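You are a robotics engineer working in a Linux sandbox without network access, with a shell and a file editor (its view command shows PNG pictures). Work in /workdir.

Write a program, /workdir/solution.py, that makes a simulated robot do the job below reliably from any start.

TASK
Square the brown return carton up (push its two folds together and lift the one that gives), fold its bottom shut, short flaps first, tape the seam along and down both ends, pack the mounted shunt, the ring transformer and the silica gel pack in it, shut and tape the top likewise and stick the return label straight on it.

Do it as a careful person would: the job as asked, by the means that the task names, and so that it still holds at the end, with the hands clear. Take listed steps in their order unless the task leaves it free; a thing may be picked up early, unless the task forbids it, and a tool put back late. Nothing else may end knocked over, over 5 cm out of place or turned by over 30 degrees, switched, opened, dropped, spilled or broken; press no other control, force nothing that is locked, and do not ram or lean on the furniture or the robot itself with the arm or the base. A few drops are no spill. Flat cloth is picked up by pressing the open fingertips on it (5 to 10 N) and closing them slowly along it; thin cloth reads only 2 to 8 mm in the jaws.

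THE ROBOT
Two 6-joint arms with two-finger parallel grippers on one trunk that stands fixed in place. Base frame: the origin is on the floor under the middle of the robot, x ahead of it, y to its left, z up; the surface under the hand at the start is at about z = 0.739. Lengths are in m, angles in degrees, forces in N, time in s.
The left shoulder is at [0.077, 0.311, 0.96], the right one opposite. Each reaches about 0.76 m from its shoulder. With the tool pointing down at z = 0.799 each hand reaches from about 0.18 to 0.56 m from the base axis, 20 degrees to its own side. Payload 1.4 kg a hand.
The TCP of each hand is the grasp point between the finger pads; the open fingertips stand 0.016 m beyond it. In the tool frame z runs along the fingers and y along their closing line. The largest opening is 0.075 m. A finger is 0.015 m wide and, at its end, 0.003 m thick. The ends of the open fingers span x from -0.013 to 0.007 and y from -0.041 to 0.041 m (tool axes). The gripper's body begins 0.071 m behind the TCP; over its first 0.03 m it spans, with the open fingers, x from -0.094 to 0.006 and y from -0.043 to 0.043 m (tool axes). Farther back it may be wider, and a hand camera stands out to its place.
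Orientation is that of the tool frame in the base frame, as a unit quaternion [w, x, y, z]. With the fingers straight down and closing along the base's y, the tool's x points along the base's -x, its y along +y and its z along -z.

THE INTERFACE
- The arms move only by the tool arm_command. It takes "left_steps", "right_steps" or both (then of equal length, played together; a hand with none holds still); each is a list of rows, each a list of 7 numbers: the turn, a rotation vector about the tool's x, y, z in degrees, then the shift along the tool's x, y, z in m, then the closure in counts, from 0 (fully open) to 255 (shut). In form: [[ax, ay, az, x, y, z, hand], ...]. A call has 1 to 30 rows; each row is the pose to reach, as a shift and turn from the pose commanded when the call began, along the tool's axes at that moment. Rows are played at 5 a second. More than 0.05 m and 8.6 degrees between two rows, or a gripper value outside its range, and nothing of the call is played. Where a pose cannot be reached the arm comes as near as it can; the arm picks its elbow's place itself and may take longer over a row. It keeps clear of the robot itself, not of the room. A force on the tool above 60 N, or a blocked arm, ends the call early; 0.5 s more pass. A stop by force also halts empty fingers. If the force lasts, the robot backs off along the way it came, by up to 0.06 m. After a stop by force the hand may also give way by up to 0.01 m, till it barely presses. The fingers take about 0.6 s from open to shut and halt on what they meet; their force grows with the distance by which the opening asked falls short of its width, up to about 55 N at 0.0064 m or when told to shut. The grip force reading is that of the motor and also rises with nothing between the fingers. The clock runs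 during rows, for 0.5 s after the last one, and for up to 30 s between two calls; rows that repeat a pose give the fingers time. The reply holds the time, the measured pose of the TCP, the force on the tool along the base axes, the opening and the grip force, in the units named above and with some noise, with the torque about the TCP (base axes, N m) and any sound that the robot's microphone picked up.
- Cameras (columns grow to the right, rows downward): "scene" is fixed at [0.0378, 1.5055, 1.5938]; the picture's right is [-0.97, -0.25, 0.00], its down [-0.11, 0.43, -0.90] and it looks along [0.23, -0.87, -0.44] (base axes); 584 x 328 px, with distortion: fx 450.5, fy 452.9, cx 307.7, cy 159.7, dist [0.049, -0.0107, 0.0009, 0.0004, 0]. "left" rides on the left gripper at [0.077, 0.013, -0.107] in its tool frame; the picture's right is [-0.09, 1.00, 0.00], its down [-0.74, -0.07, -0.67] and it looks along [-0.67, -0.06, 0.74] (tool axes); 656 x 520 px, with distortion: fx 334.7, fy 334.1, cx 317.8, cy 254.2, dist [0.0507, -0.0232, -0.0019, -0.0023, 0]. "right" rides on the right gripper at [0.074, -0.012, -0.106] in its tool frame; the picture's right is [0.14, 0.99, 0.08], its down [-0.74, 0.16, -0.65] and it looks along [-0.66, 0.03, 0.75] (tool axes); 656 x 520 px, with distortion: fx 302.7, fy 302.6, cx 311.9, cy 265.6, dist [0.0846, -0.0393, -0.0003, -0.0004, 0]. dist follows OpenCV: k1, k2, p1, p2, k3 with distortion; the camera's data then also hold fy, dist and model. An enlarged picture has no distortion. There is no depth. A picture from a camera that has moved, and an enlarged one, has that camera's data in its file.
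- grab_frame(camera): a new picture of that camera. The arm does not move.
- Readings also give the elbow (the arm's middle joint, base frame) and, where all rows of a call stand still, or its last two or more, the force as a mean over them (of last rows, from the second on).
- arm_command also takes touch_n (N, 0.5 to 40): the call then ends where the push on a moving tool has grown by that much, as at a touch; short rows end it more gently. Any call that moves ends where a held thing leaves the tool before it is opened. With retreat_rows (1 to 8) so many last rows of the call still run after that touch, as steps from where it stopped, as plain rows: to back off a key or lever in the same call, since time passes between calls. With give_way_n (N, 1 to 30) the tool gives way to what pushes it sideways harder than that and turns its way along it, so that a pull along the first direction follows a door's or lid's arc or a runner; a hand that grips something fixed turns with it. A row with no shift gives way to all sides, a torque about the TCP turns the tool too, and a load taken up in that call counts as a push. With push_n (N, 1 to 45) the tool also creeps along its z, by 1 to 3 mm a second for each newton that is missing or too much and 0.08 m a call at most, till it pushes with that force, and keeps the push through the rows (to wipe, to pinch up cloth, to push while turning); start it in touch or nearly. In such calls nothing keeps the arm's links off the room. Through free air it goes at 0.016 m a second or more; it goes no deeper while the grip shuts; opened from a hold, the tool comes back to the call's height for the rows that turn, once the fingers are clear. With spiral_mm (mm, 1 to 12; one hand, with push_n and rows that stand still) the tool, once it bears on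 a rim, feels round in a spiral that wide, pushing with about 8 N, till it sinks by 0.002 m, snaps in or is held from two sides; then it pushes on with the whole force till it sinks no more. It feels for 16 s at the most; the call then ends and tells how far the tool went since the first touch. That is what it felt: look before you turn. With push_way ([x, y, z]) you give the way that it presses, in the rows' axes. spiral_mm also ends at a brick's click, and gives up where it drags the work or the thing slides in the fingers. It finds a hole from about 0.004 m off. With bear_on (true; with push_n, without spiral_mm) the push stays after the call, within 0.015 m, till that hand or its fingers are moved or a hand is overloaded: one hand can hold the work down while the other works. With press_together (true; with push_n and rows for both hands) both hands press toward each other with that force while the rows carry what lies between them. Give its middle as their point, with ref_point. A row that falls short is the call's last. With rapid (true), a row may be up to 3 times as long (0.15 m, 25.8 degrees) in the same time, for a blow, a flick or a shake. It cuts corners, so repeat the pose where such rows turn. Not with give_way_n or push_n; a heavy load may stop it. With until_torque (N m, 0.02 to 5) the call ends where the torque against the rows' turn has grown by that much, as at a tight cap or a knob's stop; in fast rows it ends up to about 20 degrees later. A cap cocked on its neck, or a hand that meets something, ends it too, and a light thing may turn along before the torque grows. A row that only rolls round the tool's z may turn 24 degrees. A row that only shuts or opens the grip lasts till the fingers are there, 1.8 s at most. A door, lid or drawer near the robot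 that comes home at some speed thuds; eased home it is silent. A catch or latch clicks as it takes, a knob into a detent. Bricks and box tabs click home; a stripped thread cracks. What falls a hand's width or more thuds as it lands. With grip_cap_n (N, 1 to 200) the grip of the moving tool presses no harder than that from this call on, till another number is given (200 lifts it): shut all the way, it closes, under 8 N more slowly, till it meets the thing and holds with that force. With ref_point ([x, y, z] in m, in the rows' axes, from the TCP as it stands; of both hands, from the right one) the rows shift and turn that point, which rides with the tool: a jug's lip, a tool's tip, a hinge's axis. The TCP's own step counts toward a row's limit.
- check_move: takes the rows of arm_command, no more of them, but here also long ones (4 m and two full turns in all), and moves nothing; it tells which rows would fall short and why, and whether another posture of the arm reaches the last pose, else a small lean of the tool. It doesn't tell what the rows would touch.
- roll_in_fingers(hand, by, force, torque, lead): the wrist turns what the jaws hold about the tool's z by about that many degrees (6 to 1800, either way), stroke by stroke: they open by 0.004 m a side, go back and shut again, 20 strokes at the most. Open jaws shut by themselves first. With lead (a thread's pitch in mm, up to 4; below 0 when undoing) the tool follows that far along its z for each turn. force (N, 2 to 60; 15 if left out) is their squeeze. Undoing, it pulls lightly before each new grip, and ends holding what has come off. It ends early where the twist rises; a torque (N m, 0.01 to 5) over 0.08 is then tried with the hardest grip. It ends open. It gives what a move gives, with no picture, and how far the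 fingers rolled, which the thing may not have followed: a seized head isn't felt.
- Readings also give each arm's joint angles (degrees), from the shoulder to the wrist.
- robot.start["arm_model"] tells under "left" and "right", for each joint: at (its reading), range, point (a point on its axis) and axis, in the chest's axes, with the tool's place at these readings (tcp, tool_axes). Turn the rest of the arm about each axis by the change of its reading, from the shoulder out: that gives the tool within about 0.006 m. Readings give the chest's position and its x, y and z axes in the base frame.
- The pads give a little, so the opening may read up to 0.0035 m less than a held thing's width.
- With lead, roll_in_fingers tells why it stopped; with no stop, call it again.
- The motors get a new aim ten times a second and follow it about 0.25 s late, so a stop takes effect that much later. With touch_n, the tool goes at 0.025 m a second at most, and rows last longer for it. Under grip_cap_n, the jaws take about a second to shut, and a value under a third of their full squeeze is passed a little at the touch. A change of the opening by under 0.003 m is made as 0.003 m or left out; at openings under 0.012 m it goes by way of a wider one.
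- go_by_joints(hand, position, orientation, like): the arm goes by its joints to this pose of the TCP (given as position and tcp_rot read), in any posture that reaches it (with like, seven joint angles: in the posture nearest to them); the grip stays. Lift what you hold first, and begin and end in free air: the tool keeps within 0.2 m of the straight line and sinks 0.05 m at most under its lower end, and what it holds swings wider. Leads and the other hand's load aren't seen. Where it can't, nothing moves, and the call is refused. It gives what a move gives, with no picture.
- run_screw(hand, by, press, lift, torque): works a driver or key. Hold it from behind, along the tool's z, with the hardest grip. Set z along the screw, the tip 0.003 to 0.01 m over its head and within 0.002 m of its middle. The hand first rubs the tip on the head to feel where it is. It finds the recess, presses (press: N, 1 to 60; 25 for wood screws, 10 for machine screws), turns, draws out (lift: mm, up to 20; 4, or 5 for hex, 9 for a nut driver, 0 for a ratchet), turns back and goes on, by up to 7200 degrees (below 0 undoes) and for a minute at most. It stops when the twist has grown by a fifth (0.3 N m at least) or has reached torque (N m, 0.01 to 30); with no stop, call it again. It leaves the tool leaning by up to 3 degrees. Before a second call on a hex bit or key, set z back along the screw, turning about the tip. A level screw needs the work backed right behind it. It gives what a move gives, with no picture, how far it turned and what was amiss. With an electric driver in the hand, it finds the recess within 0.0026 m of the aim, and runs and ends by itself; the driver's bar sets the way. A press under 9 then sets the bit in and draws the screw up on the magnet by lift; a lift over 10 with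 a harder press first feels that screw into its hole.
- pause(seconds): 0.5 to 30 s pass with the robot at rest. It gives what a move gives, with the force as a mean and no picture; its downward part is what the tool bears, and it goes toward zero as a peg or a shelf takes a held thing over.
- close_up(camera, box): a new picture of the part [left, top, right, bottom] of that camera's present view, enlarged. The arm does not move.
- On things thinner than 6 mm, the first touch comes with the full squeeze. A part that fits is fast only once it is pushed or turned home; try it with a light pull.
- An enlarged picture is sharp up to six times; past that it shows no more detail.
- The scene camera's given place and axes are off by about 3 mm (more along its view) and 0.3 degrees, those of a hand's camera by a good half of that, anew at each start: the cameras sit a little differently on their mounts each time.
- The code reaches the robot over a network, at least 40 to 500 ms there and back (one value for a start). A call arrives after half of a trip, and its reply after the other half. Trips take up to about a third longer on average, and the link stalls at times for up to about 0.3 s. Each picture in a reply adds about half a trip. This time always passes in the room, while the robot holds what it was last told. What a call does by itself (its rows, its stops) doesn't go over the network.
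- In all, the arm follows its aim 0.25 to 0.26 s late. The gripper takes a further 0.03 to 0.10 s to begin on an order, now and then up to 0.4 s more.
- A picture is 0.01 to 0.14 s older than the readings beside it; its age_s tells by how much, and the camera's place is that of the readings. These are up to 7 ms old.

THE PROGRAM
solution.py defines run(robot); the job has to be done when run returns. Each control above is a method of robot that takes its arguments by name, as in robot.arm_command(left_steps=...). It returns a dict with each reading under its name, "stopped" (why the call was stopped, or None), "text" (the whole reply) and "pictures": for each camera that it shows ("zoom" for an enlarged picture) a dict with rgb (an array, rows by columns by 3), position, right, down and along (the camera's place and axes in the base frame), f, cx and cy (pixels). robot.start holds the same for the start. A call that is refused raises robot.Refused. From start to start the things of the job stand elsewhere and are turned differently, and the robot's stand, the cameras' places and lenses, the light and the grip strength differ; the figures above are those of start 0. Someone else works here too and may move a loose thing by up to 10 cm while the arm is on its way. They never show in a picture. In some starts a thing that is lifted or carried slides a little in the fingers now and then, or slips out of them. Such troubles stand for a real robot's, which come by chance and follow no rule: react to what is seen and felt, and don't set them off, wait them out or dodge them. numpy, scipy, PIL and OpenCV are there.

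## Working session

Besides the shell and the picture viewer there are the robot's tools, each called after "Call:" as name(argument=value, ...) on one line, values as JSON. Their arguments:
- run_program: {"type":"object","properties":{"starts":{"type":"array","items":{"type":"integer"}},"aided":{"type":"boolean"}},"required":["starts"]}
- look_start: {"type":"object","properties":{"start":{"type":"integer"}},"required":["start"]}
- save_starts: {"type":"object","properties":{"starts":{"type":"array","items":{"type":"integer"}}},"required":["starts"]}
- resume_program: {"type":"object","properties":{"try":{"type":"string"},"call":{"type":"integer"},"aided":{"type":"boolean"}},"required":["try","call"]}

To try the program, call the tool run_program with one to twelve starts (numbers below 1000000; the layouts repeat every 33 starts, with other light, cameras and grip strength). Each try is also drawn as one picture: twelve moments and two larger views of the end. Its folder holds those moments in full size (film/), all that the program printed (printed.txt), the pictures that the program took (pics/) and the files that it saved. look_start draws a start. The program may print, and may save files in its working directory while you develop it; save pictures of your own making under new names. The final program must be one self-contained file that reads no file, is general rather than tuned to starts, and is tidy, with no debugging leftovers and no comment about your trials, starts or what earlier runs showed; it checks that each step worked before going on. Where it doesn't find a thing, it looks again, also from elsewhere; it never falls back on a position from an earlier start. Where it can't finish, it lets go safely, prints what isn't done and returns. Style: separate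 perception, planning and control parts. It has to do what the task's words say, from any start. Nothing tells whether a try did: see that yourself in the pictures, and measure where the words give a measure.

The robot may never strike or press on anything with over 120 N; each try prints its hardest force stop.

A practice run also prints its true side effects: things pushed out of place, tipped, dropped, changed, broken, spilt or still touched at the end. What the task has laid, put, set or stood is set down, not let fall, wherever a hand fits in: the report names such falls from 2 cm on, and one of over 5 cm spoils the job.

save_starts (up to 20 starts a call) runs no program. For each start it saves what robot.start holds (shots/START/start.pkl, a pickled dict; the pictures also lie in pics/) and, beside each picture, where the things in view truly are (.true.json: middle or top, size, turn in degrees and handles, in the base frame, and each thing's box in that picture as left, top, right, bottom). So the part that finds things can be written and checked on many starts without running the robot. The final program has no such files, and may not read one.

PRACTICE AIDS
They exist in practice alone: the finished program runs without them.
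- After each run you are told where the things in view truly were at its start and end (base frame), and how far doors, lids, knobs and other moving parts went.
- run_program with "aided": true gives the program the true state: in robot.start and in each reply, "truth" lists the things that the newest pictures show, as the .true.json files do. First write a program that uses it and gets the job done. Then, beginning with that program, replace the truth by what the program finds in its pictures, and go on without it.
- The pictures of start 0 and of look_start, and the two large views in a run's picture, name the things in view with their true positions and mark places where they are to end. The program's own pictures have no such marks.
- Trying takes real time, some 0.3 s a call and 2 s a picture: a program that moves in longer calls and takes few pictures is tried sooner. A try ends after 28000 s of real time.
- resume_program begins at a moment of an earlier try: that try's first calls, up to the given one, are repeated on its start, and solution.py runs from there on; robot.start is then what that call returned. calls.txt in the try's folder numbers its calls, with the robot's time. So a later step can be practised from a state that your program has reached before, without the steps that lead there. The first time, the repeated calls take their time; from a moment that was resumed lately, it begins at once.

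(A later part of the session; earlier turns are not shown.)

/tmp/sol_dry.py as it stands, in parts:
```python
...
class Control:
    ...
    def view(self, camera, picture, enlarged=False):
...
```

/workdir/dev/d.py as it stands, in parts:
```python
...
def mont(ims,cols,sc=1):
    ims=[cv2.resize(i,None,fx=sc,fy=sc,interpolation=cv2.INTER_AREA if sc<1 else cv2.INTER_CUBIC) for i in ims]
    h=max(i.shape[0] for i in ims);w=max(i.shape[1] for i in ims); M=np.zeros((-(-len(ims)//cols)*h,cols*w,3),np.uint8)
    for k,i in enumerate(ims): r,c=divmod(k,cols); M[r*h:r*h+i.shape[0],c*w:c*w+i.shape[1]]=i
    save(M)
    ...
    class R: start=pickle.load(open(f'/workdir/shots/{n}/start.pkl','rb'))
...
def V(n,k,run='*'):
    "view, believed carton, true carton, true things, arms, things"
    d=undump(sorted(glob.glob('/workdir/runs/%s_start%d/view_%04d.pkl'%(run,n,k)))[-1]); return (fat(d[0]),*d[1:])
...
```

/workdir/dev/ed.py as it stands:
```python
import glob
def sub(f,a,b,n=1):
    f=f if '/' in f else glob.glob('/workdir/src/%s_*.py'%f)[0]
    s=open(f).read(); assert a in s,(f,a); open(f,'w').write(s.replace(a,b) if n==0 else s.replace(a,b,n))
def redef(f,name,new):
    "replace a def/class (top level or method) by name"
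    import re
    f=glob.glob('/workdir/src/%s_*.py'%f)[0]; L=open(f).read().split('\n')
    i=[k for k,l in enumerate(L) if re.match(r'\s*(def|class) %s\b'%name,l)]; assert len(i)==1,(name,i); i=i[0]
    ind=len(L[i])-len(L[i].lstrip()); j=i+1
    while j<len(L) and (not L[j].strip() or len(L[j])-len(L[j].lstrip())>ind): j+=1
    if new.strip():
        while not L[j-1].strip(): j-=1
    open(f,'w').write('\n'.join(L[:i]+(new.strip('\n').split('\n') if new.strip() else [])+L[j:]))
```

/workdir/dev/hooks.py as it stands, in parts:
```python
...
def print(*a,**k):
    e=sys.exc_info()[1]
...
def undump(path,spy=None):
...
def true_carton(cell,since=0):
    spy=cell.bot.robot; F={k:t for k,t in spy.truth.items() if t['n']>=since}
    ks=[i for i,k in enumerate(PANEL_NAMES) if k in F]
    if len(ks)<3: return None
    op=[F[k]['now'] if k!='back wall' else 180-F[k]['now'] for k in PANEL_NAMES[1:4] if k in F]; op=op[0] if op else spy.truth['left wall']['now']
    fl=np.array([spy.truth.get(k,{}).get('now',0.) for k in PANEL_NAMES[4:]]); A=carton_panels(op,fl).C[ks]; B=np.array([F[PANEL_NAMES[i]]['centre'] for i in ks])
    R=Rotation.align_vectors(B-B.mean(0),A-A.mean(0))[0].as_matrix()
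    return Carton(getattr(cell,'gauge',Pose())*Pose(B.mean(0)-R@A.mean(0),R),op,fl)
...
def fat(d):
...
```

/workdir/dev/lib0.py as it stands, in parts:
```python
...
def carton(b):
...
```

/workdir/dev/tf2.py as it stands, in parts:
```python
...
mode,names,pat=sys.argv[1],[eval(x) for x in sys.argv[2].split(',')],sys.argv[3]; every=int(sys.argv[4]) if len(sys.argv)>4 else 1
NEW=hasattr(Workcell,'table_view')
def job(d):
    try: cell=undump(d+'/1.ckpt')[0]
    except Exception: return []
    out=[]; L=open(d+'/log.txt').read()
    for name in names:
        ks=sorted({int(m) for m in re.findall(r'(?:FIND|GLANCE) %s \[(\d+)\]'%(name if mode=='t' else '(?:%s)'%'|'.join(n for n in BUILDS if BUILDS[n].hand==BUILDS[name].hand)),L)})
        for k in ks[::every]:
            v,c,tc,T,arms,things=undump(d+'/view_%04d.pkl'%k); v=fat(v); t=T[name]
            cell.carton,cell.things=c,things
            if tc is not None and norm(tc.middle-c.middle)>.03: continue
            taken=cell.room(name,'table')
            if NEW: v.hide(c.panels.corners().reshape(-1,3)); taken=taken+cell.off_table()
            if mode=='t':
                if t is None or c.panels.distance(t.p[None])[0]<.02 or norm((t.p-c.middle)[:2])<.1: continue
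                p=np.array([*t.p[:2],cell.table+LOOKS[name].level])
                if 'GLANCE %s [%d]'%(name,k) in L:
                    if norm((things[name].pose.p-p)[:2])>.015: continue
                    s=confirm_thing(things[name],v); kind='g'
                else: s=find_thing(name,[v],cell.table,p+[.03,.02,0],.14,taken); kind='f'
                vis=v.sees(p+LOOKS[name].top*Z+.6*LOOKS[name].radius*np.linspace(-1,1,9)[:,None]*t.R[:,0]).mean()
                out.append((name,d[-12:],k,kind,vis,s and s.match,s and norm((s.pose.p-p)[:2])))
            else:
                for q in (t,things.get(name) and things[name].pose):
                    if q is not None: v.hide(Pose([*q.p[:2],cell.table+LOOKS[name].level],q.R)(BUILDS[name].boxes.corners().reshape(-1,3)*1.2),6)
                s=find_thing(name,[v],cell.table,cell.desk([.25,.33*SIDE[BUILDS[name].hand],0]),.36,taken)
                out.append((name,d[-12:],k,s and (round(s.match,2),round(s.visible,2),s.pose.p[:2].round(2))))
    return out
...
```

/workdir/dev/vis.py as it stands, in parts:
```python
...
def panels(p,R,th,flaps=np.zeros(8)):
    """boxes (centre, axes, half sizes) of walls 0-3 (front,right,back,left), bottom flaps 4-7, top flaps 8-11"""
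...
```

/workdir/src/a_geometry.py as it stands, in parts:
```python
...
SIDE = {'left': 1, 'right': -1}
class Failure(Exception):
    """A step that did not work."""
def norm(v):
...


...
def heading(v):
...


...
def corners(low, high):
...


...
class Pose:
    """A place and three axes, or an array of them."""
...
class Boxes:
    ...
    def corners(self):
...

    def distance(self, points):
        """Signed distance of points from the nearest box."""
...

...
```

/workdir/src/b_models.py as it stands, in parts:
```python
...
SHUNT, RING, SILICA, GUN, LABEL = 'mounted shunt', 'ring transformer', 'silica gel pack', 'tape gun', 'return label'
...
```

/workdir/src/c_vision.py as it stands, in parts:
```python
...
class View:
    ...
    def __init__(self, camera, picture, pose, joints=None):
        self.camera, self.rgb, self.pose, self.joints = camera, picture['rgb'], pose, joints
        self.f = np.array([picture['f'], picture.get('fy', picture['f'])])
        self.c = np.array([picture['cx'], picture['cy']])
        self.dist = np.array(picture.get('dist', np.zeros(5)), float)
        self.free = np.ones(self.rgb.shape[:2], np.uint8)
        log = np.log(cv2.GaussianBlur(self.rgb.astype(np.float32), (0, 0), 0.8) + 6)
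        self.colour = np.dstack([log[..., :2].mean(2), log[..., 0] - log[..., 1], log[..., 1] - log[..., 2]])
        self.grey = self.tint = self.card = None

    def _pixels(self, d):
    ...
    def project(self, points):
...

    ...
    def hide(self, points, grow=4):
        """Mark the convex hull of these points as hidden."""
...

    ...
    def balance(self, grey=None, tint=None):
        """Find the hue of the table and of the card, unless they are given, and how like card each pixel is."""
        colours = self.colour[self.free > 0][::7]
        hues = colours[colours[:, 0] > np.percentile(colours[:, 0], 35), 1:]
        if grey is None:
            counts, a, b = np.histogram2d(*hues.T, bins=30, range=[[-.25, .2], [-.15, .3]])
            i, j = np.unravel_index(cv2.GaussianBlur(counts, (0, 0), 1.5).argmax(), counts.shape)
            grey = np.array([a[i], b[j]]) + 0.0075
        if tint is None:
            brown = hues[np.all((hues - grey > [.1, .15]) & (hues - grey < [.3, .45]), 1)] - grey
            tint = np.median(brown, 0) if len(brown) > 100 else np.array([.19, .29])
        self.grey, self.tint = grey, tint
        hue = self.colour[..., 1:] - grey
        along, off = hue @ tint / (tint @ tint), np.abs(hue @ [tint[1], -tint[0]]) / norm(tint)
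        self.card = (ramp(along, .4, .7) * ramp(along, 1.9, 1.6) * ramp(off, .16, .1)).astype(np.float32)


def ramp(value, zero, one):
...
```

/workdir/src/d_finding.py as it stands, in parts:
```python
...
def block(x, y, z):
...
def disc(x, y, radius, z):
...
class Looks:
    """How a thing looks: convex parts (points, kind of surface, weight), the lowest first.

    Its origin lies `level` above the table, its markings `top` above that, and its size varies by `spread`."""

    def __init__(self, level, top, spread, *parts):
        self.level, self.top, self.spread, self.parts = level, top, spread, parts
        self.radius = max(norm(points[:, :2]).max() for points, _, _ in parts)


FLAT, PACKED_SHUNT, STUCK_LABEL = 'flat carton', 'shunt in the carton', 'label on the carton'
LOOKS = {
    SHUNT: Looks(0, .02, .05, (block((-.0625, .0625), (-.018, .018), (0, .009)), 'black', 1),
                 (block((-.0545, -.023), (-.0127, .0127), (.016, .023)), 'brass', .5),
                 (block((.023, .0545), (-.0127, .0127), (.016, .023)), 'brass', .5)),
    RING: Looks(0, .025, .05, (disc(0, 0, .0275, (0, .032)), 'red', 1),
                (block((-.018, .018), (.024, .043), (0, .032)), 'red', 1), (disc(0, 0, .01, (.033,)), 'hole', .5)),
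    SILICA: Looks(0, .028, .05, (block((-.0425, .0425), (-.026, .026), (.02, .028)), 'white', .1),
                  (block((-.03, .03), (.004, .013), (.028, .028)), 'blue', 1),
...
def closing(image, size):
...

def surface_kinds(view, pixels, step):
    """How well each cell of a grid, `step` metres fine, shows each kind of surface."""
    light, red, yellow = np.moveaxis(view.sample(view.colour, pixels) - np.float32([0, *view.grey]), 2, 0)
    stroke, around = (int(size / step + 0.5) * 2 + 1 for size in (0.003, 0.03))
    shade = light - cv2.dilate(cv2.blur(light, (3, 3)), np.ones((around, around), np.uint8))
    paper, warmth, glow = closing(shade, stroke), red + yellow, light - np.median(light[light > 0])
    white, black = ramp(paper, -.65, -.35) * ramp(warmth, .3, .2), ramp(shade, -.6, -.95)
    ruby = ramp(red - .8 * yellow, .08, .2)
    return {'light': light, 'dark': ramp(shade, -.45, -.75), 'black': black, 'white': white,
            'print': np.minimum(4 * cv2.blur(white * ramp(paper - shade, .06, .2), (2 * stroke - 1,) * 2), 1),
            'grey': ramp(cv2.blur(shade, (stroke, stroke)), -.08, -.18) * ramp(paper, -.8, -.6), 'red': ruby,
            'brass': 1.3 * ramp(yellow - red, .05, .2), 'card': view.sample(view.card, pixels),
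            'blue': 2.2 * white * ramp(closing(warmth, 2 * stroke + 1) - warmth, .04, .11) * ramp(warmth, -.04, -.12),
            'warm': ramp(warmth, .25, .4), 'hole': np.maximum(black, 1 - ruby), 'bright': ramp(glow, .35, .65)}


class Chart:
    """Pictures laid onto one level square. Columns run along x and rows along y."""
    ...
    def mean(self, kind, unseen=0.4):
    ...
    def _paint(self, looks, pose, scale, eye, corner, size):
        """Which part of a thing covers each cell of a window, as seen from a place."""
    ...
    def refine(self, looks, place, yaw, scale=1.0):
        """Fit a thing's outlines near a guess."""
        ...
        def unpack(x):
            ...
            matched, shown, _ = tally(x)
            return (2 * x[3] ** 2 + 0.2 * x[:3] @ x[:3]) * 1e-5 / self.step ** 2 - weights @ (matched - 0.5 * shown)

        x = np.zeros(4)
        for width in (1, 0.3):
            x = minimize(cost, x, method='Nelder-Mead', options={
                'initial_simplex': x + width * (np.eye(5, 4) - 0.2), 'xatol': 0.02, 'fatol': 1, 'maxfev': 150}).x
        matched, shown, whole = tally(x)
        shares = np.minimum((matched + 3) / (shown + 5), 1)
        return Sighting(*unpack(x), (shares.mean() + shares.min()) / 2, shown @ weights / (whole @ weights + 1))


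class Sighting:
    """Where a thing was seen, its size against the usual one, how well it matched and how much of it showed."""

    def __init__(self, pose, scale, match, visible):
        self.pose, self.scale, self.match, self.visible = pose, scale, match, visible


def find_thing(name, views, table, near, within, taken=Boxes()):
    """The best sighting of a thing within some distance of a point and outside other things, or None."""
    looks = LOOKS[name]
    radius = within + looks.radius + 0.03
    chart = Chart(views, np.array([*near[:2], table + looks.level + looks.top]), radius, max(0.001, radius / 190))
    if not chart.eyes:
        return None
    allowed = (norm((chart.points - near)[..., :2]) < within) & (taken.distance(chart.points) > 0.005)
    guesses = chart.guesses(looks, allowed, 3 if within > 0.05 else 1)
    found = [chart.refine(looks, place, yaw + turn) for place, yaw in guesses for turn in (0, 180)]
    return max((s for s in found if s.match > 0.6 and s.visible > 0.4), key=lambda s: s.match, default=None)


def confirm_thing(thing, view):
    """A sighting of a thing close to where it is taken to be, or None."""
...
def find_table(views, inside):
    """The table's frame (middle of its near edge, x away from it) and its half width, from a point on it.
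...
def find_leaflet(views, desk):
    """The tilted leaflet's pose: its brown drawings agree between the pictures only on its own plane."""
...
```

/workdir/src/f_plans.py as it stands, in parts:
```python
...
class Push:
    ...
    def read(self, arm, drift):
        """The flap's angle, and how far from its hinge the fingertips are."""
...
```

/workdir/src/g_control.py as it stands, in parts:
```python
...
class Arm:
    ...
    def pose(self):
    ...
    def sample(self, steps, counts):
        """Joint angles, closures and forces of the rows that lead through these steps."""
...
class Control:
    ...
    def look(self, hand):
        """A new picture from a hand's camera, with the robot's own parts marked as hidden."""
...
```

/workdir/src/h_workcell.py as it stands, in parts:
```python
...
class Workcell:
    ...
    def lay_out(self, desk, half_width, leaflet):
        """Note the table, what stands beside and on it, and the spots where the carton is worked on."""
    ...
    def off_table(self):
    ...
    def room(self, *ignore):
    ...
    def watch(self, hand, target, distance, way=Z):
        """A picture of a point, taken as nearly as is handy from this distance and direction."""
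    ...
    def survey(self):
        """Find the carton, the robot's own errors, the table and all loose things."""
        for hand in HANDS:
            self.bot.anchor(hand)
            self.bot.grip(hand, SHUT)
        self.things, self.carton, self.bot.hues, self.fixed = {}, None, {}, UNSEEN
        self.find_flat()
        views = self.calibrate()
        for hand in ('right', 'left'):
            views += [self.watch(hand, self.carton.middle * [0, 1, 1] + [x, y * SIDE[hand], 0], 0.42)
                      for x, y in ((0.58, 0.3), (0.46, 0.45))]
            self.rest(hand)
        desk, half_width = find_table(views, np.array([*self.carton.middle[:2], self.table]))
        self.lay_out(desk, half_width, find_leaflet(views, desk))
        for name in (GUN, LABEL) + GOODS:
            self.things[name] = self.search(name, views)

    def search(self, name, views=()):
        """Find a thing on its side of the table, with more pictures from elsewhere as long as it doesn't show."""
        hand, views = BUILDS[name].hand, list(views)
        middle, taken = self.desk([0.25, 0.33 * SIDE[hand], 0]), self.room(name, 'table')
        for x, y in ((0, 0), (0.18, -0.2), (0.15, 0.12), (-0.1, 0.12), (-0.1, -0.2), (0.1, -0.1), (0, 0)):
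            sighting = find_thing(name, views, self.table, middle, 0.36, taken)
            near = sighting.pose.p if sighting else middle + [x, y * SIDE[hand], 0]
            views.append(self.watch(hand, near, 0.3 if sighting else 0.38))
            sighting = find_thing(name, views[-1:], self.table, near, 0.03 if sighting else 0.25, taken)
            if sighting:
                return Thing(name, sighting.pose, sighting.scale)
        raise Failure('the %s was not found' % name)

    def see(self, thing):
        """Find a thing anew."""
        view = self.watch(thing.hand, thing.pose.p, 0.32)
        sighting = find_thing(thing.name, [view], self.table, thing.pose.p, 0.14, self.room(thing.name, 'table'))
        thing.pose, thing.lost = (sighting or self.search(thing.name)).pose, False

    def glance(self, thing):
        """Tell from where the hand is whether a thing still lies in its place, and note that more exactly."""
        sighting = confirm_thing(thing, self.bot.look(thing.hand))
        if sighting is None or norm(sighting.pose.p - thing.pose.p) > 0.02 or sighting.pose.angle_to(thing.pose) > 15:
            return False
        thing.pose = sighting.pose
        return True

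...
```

View /workdir/dev/m.png

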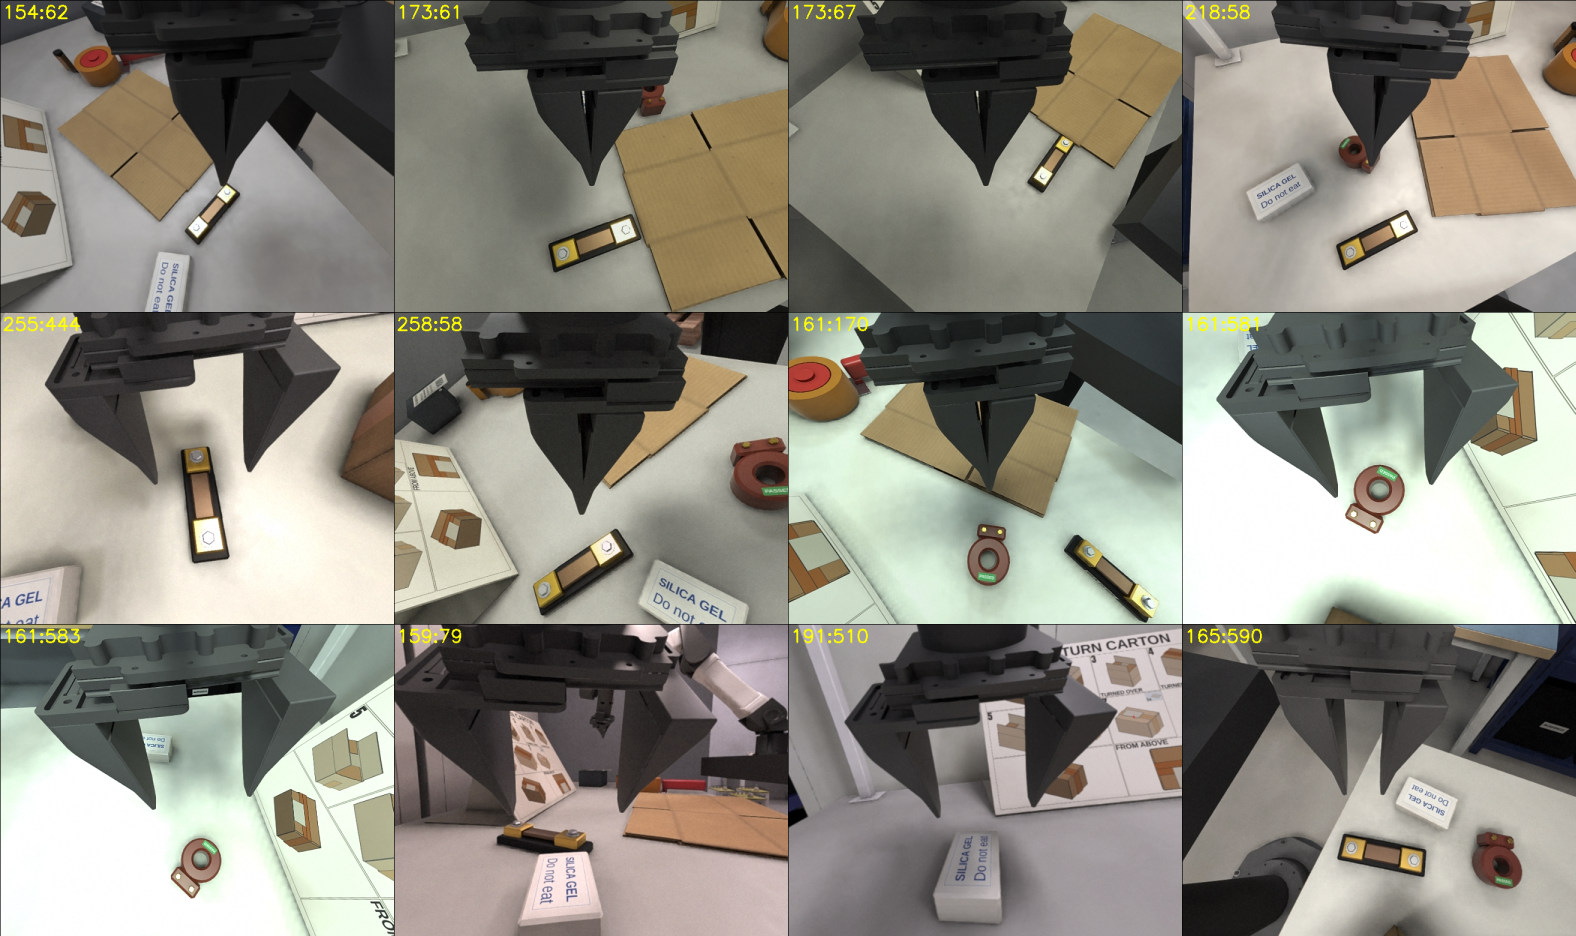

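```bash
cd /workdir && cat > /tmp/t1.py <<'EOF'
exec(open('/workdir/dev/d.py').read())
for n,k in ((161,170),(161,581),(161,583),(260,469),(262,65),(218,518),(165,590)):
    v,c,tc,T,arms,things=V(n,k); t=T[RING] or things[RING].pose; z=things[RING].pose.p[2]
    t=Pose([*t.p[:2],z],t.R)
    P=np.vstack([disc(0,0,.02,(.032,))[::3],[[0,.034,.032],[0,.027,.032]]])
    col=v.sample(v.colour,v.project(t(P))[None])[0]-[0,*v.grey]
    g0=v.grey; v.balance()
    print(n,k,'grey',g0,v.grey,'\n',col.T.round(2))
v=V(262,142)[0]; print(v.colour[400:500:30,300]-[0,*v.grey],v.grey)
EOF
python3 /tmp/t1.py
```

```text
Traceback (most recent call last):
  File "/tmp/t1.py", line 3, in <module>
    v,c,tc,T,arms,things=V(n,k); t=T[RING] or things[RING].pose; z=things[RING].pose.p[2]
                                                                   ~~~~~~^^^^^^
KeyError: 'ring transformer'
```

```bash
cd /workdir && sed -i 's/z=things\[RING\].pose.p\[2\]/z=things[GUN].pose.p[2]-.029/' /tmp/t1.py && python3 /tmp/t1.py
```

```text
161 170 grey [-0.002  0.007] [-0.092  0.097] 
 [[ 4.76  4.76  4.82  4.82  4.85  4.81  4.55  3.81]
 [ 0.26  0.2   0.17  0.19 -0.19 -0.3   0.2   0.57]
 [ 0.12  0.1   0.1   0.09  0.33  0.38  0.11  0.28]]
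161 581 grey [-0.002  0.007] [-0.002  0.007] 
 [[ 4.91  5.09  5.16  5.02  4.83  4.99  5.22  4.37]
 [ 0.3   0.19  0.14  0.22  0.31 -0.52  0.09  0.58]
 [ 0.13  0.11  0.1   0.11  0.14  0.44  0.11  0.35]]
161 583 grey [-0.002  0.007] [-0.002  0.007] 
 [[4.99 5.11 5.14 5.03 4.91 4.84 5.22 5.15]
 [0.25 0.18 0.16 0.21 0.28 0.27 0.11 0.16]
 [0.12 0.1  0.1  0.12 0.13 0.18 0.1  0.11]]
260 469 grey [0.013 0.157] [0.013 0.157] 
 [[ 4.71  4.85  4.92  4.83  4.74  4.7   4.92  4.06]
 [ 0.35  0.25  0.19  0.24  0.04 -0.03  0.21  0.57]
 [ 0.03  0.01  0.03  0.    0.18  0.25  0.02  0.17]]
262 65 grey [-0.002  0.097] [-0.002  0.082] 
 [[ 4.65  4.61  4.62  4.67  4.85  4.71  4.54  4.15]
 [ 0.52  0.56  0.57  0.52 -0.49  0.17  0.59  0.77]
 [ 0.04  0.06  0.05  0.03  0.42  0.24  0.05  0.18]]
218 518 grey [0.043 0.067] [0.043 0.052] 
 [[ 4.4   4.71  4.78  4.63  4.55  4.86  4.8   4.22]
 [ 0.51  0.34  0.28  0.34  0.41 -0.45  0.25  0.53]
 [ 0.17  0.08  0.05  0.1   0.09  0.3   0.05  0.19]]
165 590 grey [0.013 0.052] [0.013 0.052] 
 [[4.34 4.37 4.42 4.47 4.32 4.71 4.36 4.39]
 [0.54 0.57 0.56 0.53 0.34 0.14 0.58 0.55]
 [0.09 0.08 0.07 0.07 0.25 0.06 0.07 0.1 ]]
[[ 3.922 -0.02  -0.08 ]
 [ 3.896 -0.008 -0.067]
 [ 3.925 -0.022 -0.048]
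 [ 2.89   0.025 -0.1  ]] [-0.002  0.082]
```

```bash
cd /workdir && cat > /tmp/e.py <<'EOF'
exec(open('/workdir/dev/ed.py').read())
sub('c','''        colours = self.colour[self.free > 0][::7]
''','''        colours = self.colour[(self.free > 0) & (self.glare == 0)][::7]
''')
sub('c','''        self.grey = self.tint = self.card = None
''','''        self.glare = np.float32(ramp(self.rgb.max(2), 244.0, 252) * ramp(self.rgb.min(2), 185.0, 215))
        self.grey = self.tint = self.card = None
''')
sub('c','''        self.grey, self.tint = grey, tint
''','''        self.grey, self.tint = grey, tint
        self.colour[..., 1:] += self.glare[..., None] * (grey - self.colour[..., 1:])
''')
sub('d','''    Its origin lies `level` above the table, its markings `top` above that, and its size varies by `spread`."""

    def __init__(self, level, top, spread, *parts):
        self.level, self.top, self.spread, self.parts = level, top, spread, parts
''','''    Its origin lies `level` above the table, its markings `top` above that, and its size varies by `spread`.
    Where it `stands_out`, its surroundings are unlike its lowest part."""

    def __init__(self, level, top, spread, *parts, stands_out=False):
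        self.level, self.top, self.spread, self.parts, self.stands_out = level, top, spread, parts, stands_out
''')
sub('d','''(-.0127, .0127), (.016, .023)), 'brass', .5)),''','''(-.0127, .0127), (.016, .023)), 'brass', .5), stands_out=True),''')
sub('d','''    RING: Looks(0, .025, .05, (disc(0, 0, .0275, (0, .032)), 'red', 1),
                (block((-.018, .018), (.024, .043), (0, .032)), 'red', 1), (disc(0, 0, .01, (.033,)), 'hole', .5)),''',
'''    RING: Looks(0, .025, .05, (disc(0, 0, .0275, (0, .032)), 'red', 1),
                (block((-.018, .018), (.024, .043), (0, .032)), 'red', 1),
                (disc(0, 0, .01, (.033,)), 'hole', .5), stands_out=True),''')
sub('d','''    ruby = ramp(red - .8 * yellow, .08, .2)
''','''    ruby, brass = ramp(red - .8 * yellow, .08, .2), 1.3 * ramp(yellow - red, .05, .2)
''')
sub('d','''            'brass': 1.3 * ramp(yellow - red, .05, .2), 'card': view.sample(view.card, pixels),
''','''            'brass': np.maximum(brass, ramp(glow, .1, .2) * ramp(light, 5.3, 5.45)),
            'card': view.sample(view.card, pixels),
''')
sub('d','''        shares = np.minimum((matched + 3) / (shown + 5), 1)
''','''        shares = np.minimum((matched + 3) / (shown + 5), 1)
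        if looks.stands_out:
            bare = np.uint8(self._paint(looks, *unpack(x), self.eyes[k], corner, size) == 0)
            around = seen & (np.abs(cv2.distanceTransform(bare, cv2.DIST_L2, 3) * self.step - 0.011) < 0.005)
            shares *= ramp(self.kinds[k][looks.parts[0][1]][window][around].sum() / (around.sum() + 1), 0.6, 0.25)
''')
sub('d','''    allowed = (norm((chart.points - near)[..., :2]) < within) & (taken.distance(chart.points) > 0.005)
    guesses = chart.guesses(looks, allowed, 3 if within > 0.05 else 1)
    found = [chart.refine(looks, place, yaw + turn) for place, yaw in guesses for turn in (0, 180)]
    return max((s for s in found if s.match > 0.6 and s.visible > 0.4), key=lambda s: s.match, default=None)
''','''    def allowed(points, slack):
        return (norm((points - near)[..., :2]) < within + slack) & (taken.distance(points) > 0.005)

    guesses = chart.guesses(looks, allowed(chart.points, 0), 3 if within > 0.05 else 1)
    found = [chart.refine(looks, place, yaw + turn) for place, yaw in guesses for turn in (0, 180)]
    found = [s for s in found if s.match > 0.6 and s.visible > 0.4 and allowed(s.pose.p + looks.top * Z, 0.015)]
    return max(found, key=lambda s: s.match + 0.2 * s.visible, default=None)
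''')
sub('d','''        return None
    def allowed''','''        return None

    def allowed''')
sub('h','''        desk, half_width = find_table(views, np.array([*self.carton.middle[:2], self.table]))
        self.lay_out(desk, half_width, find_leaflet(views, desk))
''','''        desk, half_width = self.see_table(views)
        self.lay_out(desk, half_width, find_leaflet(views, desk))
''')
sub('h','''    def search(self, name, views=()):''','''    def see_table(self, views):
        """The table's frame and half width, with more pictures of its left end as long as no side edge shows."""
        for y in (0.55, 0.62, 0.68, 0.6):
            desk, half_width, shown = find_table(views, np.array([*self.carton.middle[:2], self.table]))
            if shown > 0.17:
                return desk, half_width
            views.append(self.watch('left', np.array([0.48, y, self.table]), 0.42))
        raise Failure('the edges of the table were not found')

    def past_carton(self, view):
        view.hide(self.carton.panels.corners().reshape(-1, 3))
        return view

    def taken(self, name):
        """Where a thing cannot lie."""
        return self.room(name, 'table') + self.off_table()

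    def search(self, name, views=()):''')
sub('h','''self.desk([0.25, 0.33 * SIDE[hand], 0]), self.room(name, 'table')''','''self.desk([0.25, 0.33 * SIDE[hand], 0]), self.taken(name)''')
sub('h','''views.append(self.watch(hand, near, 0.3 if sighting else 0.38))''','''views.append(self.past_carton(self.watch(hand, near, 0.3 if sighting else 0.38)))''')
sub('h','''        view = self.watch(thing.hand, thing.pose.p, 0.32)
        sighting = find_thing(thing.name, [view], self.table, thing.pose.p, 0.14, self.room(thing.name, 'table'))''','''        view = self.past_carton(self.watch(thing.hand, thing.pose.p, 0.32))
        sighting = find_thing(thing.name, [view], self.table, thing.pose.p, 0.14, self.taken(thing.name))''')
sub('h','''confirm_thing(thing, self.bot.look(thing.hand))''','''confirm_thing(thing, self.past_carton(self.bot.look(thing.hand)))''')
sub('dev/tf2.py',"'table_view'","'past_carton'")
sub('dev/tf2.py',"    for name in names:\n        ks","""    hues={}
    for f in sorted(glob.glob(d+'/view_*.pkl')):
        if int(f[-8:-4])>int(re.findall(r'(\\d+) t\\d+ FLAT ERR',L)[0]) and len(hues)<2:
            D=undump(f)[0]
            if D['camera'] not in hues: D['grey']=D['tint']=None; v=fat(D); hues[v.camera]=dict(grey=v.grey,tint=v.tint)
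    for name in names:\n        ks""")
sub('dev/tf2.py',"v=fat(v);","v=fat({**v,**hues[v['camera']]});")
EOF
python3 /tmp/e.py; grep -n "def distance" -A12 src/a_geometry.py; export OMP_NUM_THREADS=1; time python3 dev/tf2.py t SHUNT,RING '07[68]_*,082_*'; time python3 dev/tf2.py f SHUNT,RING '078_*,082_*' 3
```

```text
169:    def distance(self, points):
170-        """Signed distance of points from the nearest box."""
171-        best = np.full(points.shape[:-1], np.inf)
172-        for c, R, h in zip(self.C, self.R, self.H):
173-            d = np.abs((points - c) @ R) - h
174-            best = np.minimum(best, norm(np.maximum(d, 0)) + np.minimum(d.max(-1), 0))
175-        return best
176-
177-    def cast(self, origin, rays):
178-        """First hit of each ray: its length, the box, the axis of the face and the face's normal."""
179-        o = np.einsum('bi,bij->bj', origin - self.C, self.R)
180-        d = np.einsum('ni,bij->nbj', rays, self.R)
181-        d = np.where(np.abs(d) < 1e-9, 1e-9, d)
mounted shunt 119 ok 107 match pct [0.68 0.74 0.8  0.87] err [3.4 7.3]
  missed [('082253', 439, 'f', 1.0), ('082253', 441, 'f', 1.0), ('082260', 463, 'f', 0.6), ('082260', 465, 'f', 1.0)]
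  wrong []
ring transformer 139 ok 101 match pct [0.77 0.78 0.83 0.84] err [3.9 7.6]
  missed []
  wrong []
mounted shunt 120 false 2 [('078174', 60, 0.7, 1.0, array([0.74, 0.16])), ('078174', 450, 0.71, 0.88, array([0.75, 0.15]))]
ring transformer 120 false 0 []
real	1m8.816s
user	2m8.031s
sys	0m1.212s

real	1m59.837s
user	3m25.893s
sys	0m2.041s
```

```bash
cd /workdir && cat > /tmp/t1.py <<'EOF'
exec(open('/workdir/dev/d.py').read())
ims=[]
for n,k,p in ((253,439,None),(253,441,None),(174,60,(.74,.16)),(174,450,(.75,.15)),(260,465,None),(260,463,None)):
    v,c,tc,T,arms,things=V(n,k); z=things[GUN].pose.p[2]-.029; p=p or T[SHUNT].p[:2]
    ch=Chart([v],np.array([*p,z+.02]),.1,.001); K=ch.kinds[0]
    ims+= [v.sample(v.rgb,v.project(ch.points)),(np.dstack([K['brass'].clip(0,1),K['black'],K['warm']])*255).astype(np.uint8)]
    print(n,k,np.median(K['light']),np.percentile(K['light'],99.5),T[SHUNT] and heading(T[SHUNT].R[:,0]))
mont(ims,6,1.3)
EOF
python3 /tmp/t1.py
```

```text
253 439 5.5002584 5.5640116 -161.62438250401962
253 441 5.481103 5.563813 -161.62438250401962
174 60 5.4596796 5.5322194 -88.92019331258489
174 450 5.3615894 5.521726 -88.92019331258489
260 465 5.1117887 5.4244356 90.93674557692925
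260 463 4.212553 5.290222 90.93674557692925
```

View /workdir/dev/m.png

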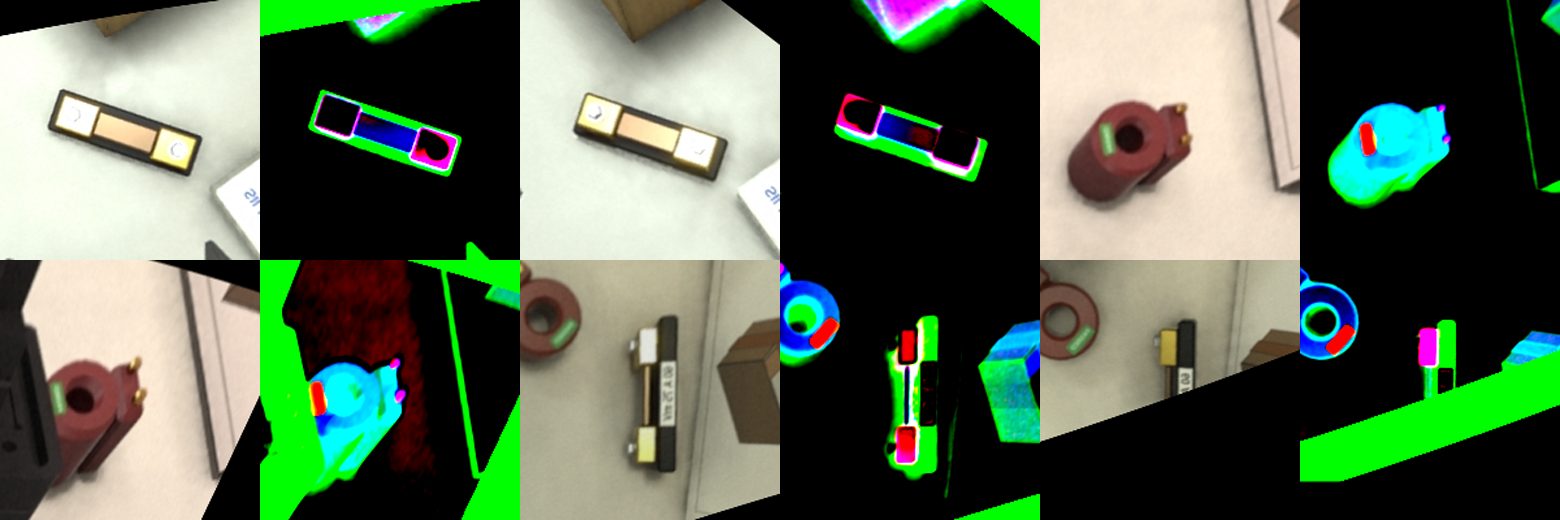

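```bash
cd /workdir && cat > /tmp/e.py <<'EOF'
exec(open('/workdir/dev/ed.py').read())
redef('d','surface_kinds','''def surface_kinds(view, pixels, step):
    """How well each cell of a grid, `step` metres fine, shows each kind of surface."""
    light, red, yellow = np.moveaxis(view.sample(view.colour, pixels) - np.float32([0, *view.grey]), 2, 0)
    stroke, patch, around = (int(size / step + 0.5) * 2 + 1 for size in (0.003, 0.014, 0.03))
    shade = light - cv2.dilate(cv2.blur(light, (3, 3)), np.ones((around, around), np.uint8))
    paper, warmth, glow = closing(shade, stroke), red + yellow, light - np.median(light[light > 0])
    white, black = ramp(paper, -.65, -.35) * ramp(warmth, .3, .2), ramp(shade, -.6, -.95)
    redness, warm = red - .8 * yellow, ramp(warmth, .25, .4)
    ruby, glint = ramp(redness, .08, .2), ramp(light, 5.2, 5.4) * closing(np.maximum(black, warm), patch)
    return {'light': light, 'dark': ramp(shade, -.45, -.75), 'white': white,
            'black': black * ramp(cv2.blur(redness, (stroke, stroke)), .4, .25),
            'print': np.minimum(4 * cv2.blur(white * ramp(paper - shade, .06, .2), (2 * stroke - 1,) * 2), 1),
            'grey': ramp(cv2.blur(shade, (stroke, stroke)), -.08, -.18) * ramp(paper, -.8, -.6), 'red': ruby,
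            'brass': np.maximum(1.3 * ramp(yellow - red, .05, .2), glint), 'card': view.sample(view.card, pixels),
            'blue': 2.2 * white * ramp(closing(warmth, 2 * stroke + 1) - warmth, .04, .11) * ramp(warmth, -.04, -.12),
            'warm': warm, 'hole': np.maximum(black, 1 - ruby), 'bright': ramp(glow, .35, .65)}
''')
sub('d','''FLAT, PACKED_SHUNT, STUCK_LABEL = 'flat carton', 'shunt in the carton', 'label on the carton'
''','''FLAT, PACKED_SHUNT, STUCK_LABEL = 'flat carton', 'shunt in the carton', 'label on the carton'
SHUNT_ON_SIDE, SHUNT_ON_BACK = 'shunt on its side', 'shunt on its back'
OTHER_FACES = {SHUNT: (SHUNT_ON_SIDE, SHUNT_ON_BACK)}
''')
sub('d','''    RING: Looks(0, .025''','''    SHUNT_ON_SIDE: Looks(0, .03, .05, (block((-.0625, -.027), (-.0155, -.004), (0, .036)), 'black', 1),
                         (block((.027, .0625), (-.0155, -.004), (0, .036)), 'black', 1),
                         (block((-.0545, -.023), (-.003, .009), (.018, .031)), 'brass', .5),
                         (block((.023, .0545), (-.003, .009), (.018, .031)), 'brass', .5), stands_out=True),
    SHUNT_ON_BACK: Looks(0, .03, .05, (block((-.0625, .0625), (-.018, .018), (.02, .031)), 'black', 1),
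                         stands_out=True),
    RING: Looks(0, .025''')
sub('d','''        return Sighting(*unpack(x), (shares.mean() + shares.min()) / 2, shown @ weights / (whole @ weights + 1))''',
'''        return Sighting(looks, *unpack(x), (shares.mean() + shares.min()) / 2, shown @ weights / (whole @ weights + 1))''')
sub('d','''    def __init__(self, pose, scale, match, visible):
        self.pose, self.scale, self.match, self.visible = pose, scale, match, visible''','''    def __init__(self, looks, pose, scale, match, visible):
        self.looks, self.pose, self.scale, self.match, self.visible = looks, pose, scale, match, visible''')
sub('dev/tf2.py',"s=find_thing(name,[v],cell.table,cell.desk(","s=find_thing(os.environ.get('LOOK',name),[v],cell.table,cell.desk(")
sub('dev/tf2.py',"s=find_thing(name,[v],cell.table,p+","s=find_thing(os.environ.get('LOOK',name),[v],cell.table,p+")
EOF
python3 /tmp/e.py; export OMP_NUM_THREADS=1; time python3 dev/tf2.py t SHUNT '07[68]_*,082_*'; python3 dev/tf2.py f SHUNT '078_*,082_*' 3; LOOK='shunt on its side' python3 dev/tf2.py t SHUNT '082_start260'; LOOK='shunt on its side' python3 dev/tf2.py f SHUNT '078_*,082_*' 3;  LOOK='shunt on its back' python3 dev/tf2.py f SHUNT '078_*,082_*' 3
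```

```text
mounted shunt 119 ok 109 match pct [0.65 0.72 0.8  0.87] err [3.4 7.3]
  missed [('082260', 463, 'f', 0.6), ('082260', 465, 'f', 1.0)]
  wrong []
mounted shunt 120 false 0 []
mounted shunt 9 ok 5 match pct [0.62 0.62 0.65 0.65] err [ 6.4 11. ]
  missed [('082260', 58, 'f', 1.0)]
  wrong []
mounted shunt 120 false 3 [('078167', 64, 0.6, 0.49, array([0.37, 0.33])), ('082235', 468, 0.63, 0.48, array([0.4 , 0.28])), ('082262', 840, 0.65, 0.44, array([0.42, 0.62]))]
mounted shunt 120 false 6 [('078165', 66, 0.97, 0.46, array([0.29, 0.12])), ('082218', 65, 0.89, 0.74, array([0.77, 0.32])), ('082246', 557, 0.81, 0.8, array([0.69, 0.54])), ('082253', 437, 0.88, 0.43, array([0.58, 0.54])), ('082255', 523, 0.83, 0.43, array([0.56, 0.68])), ('082258', 509, 0.68, 0.61, array([0.49, 0.14]))]
real	0m45.388s
user	1m18.977s
sys	0m0.975s
```

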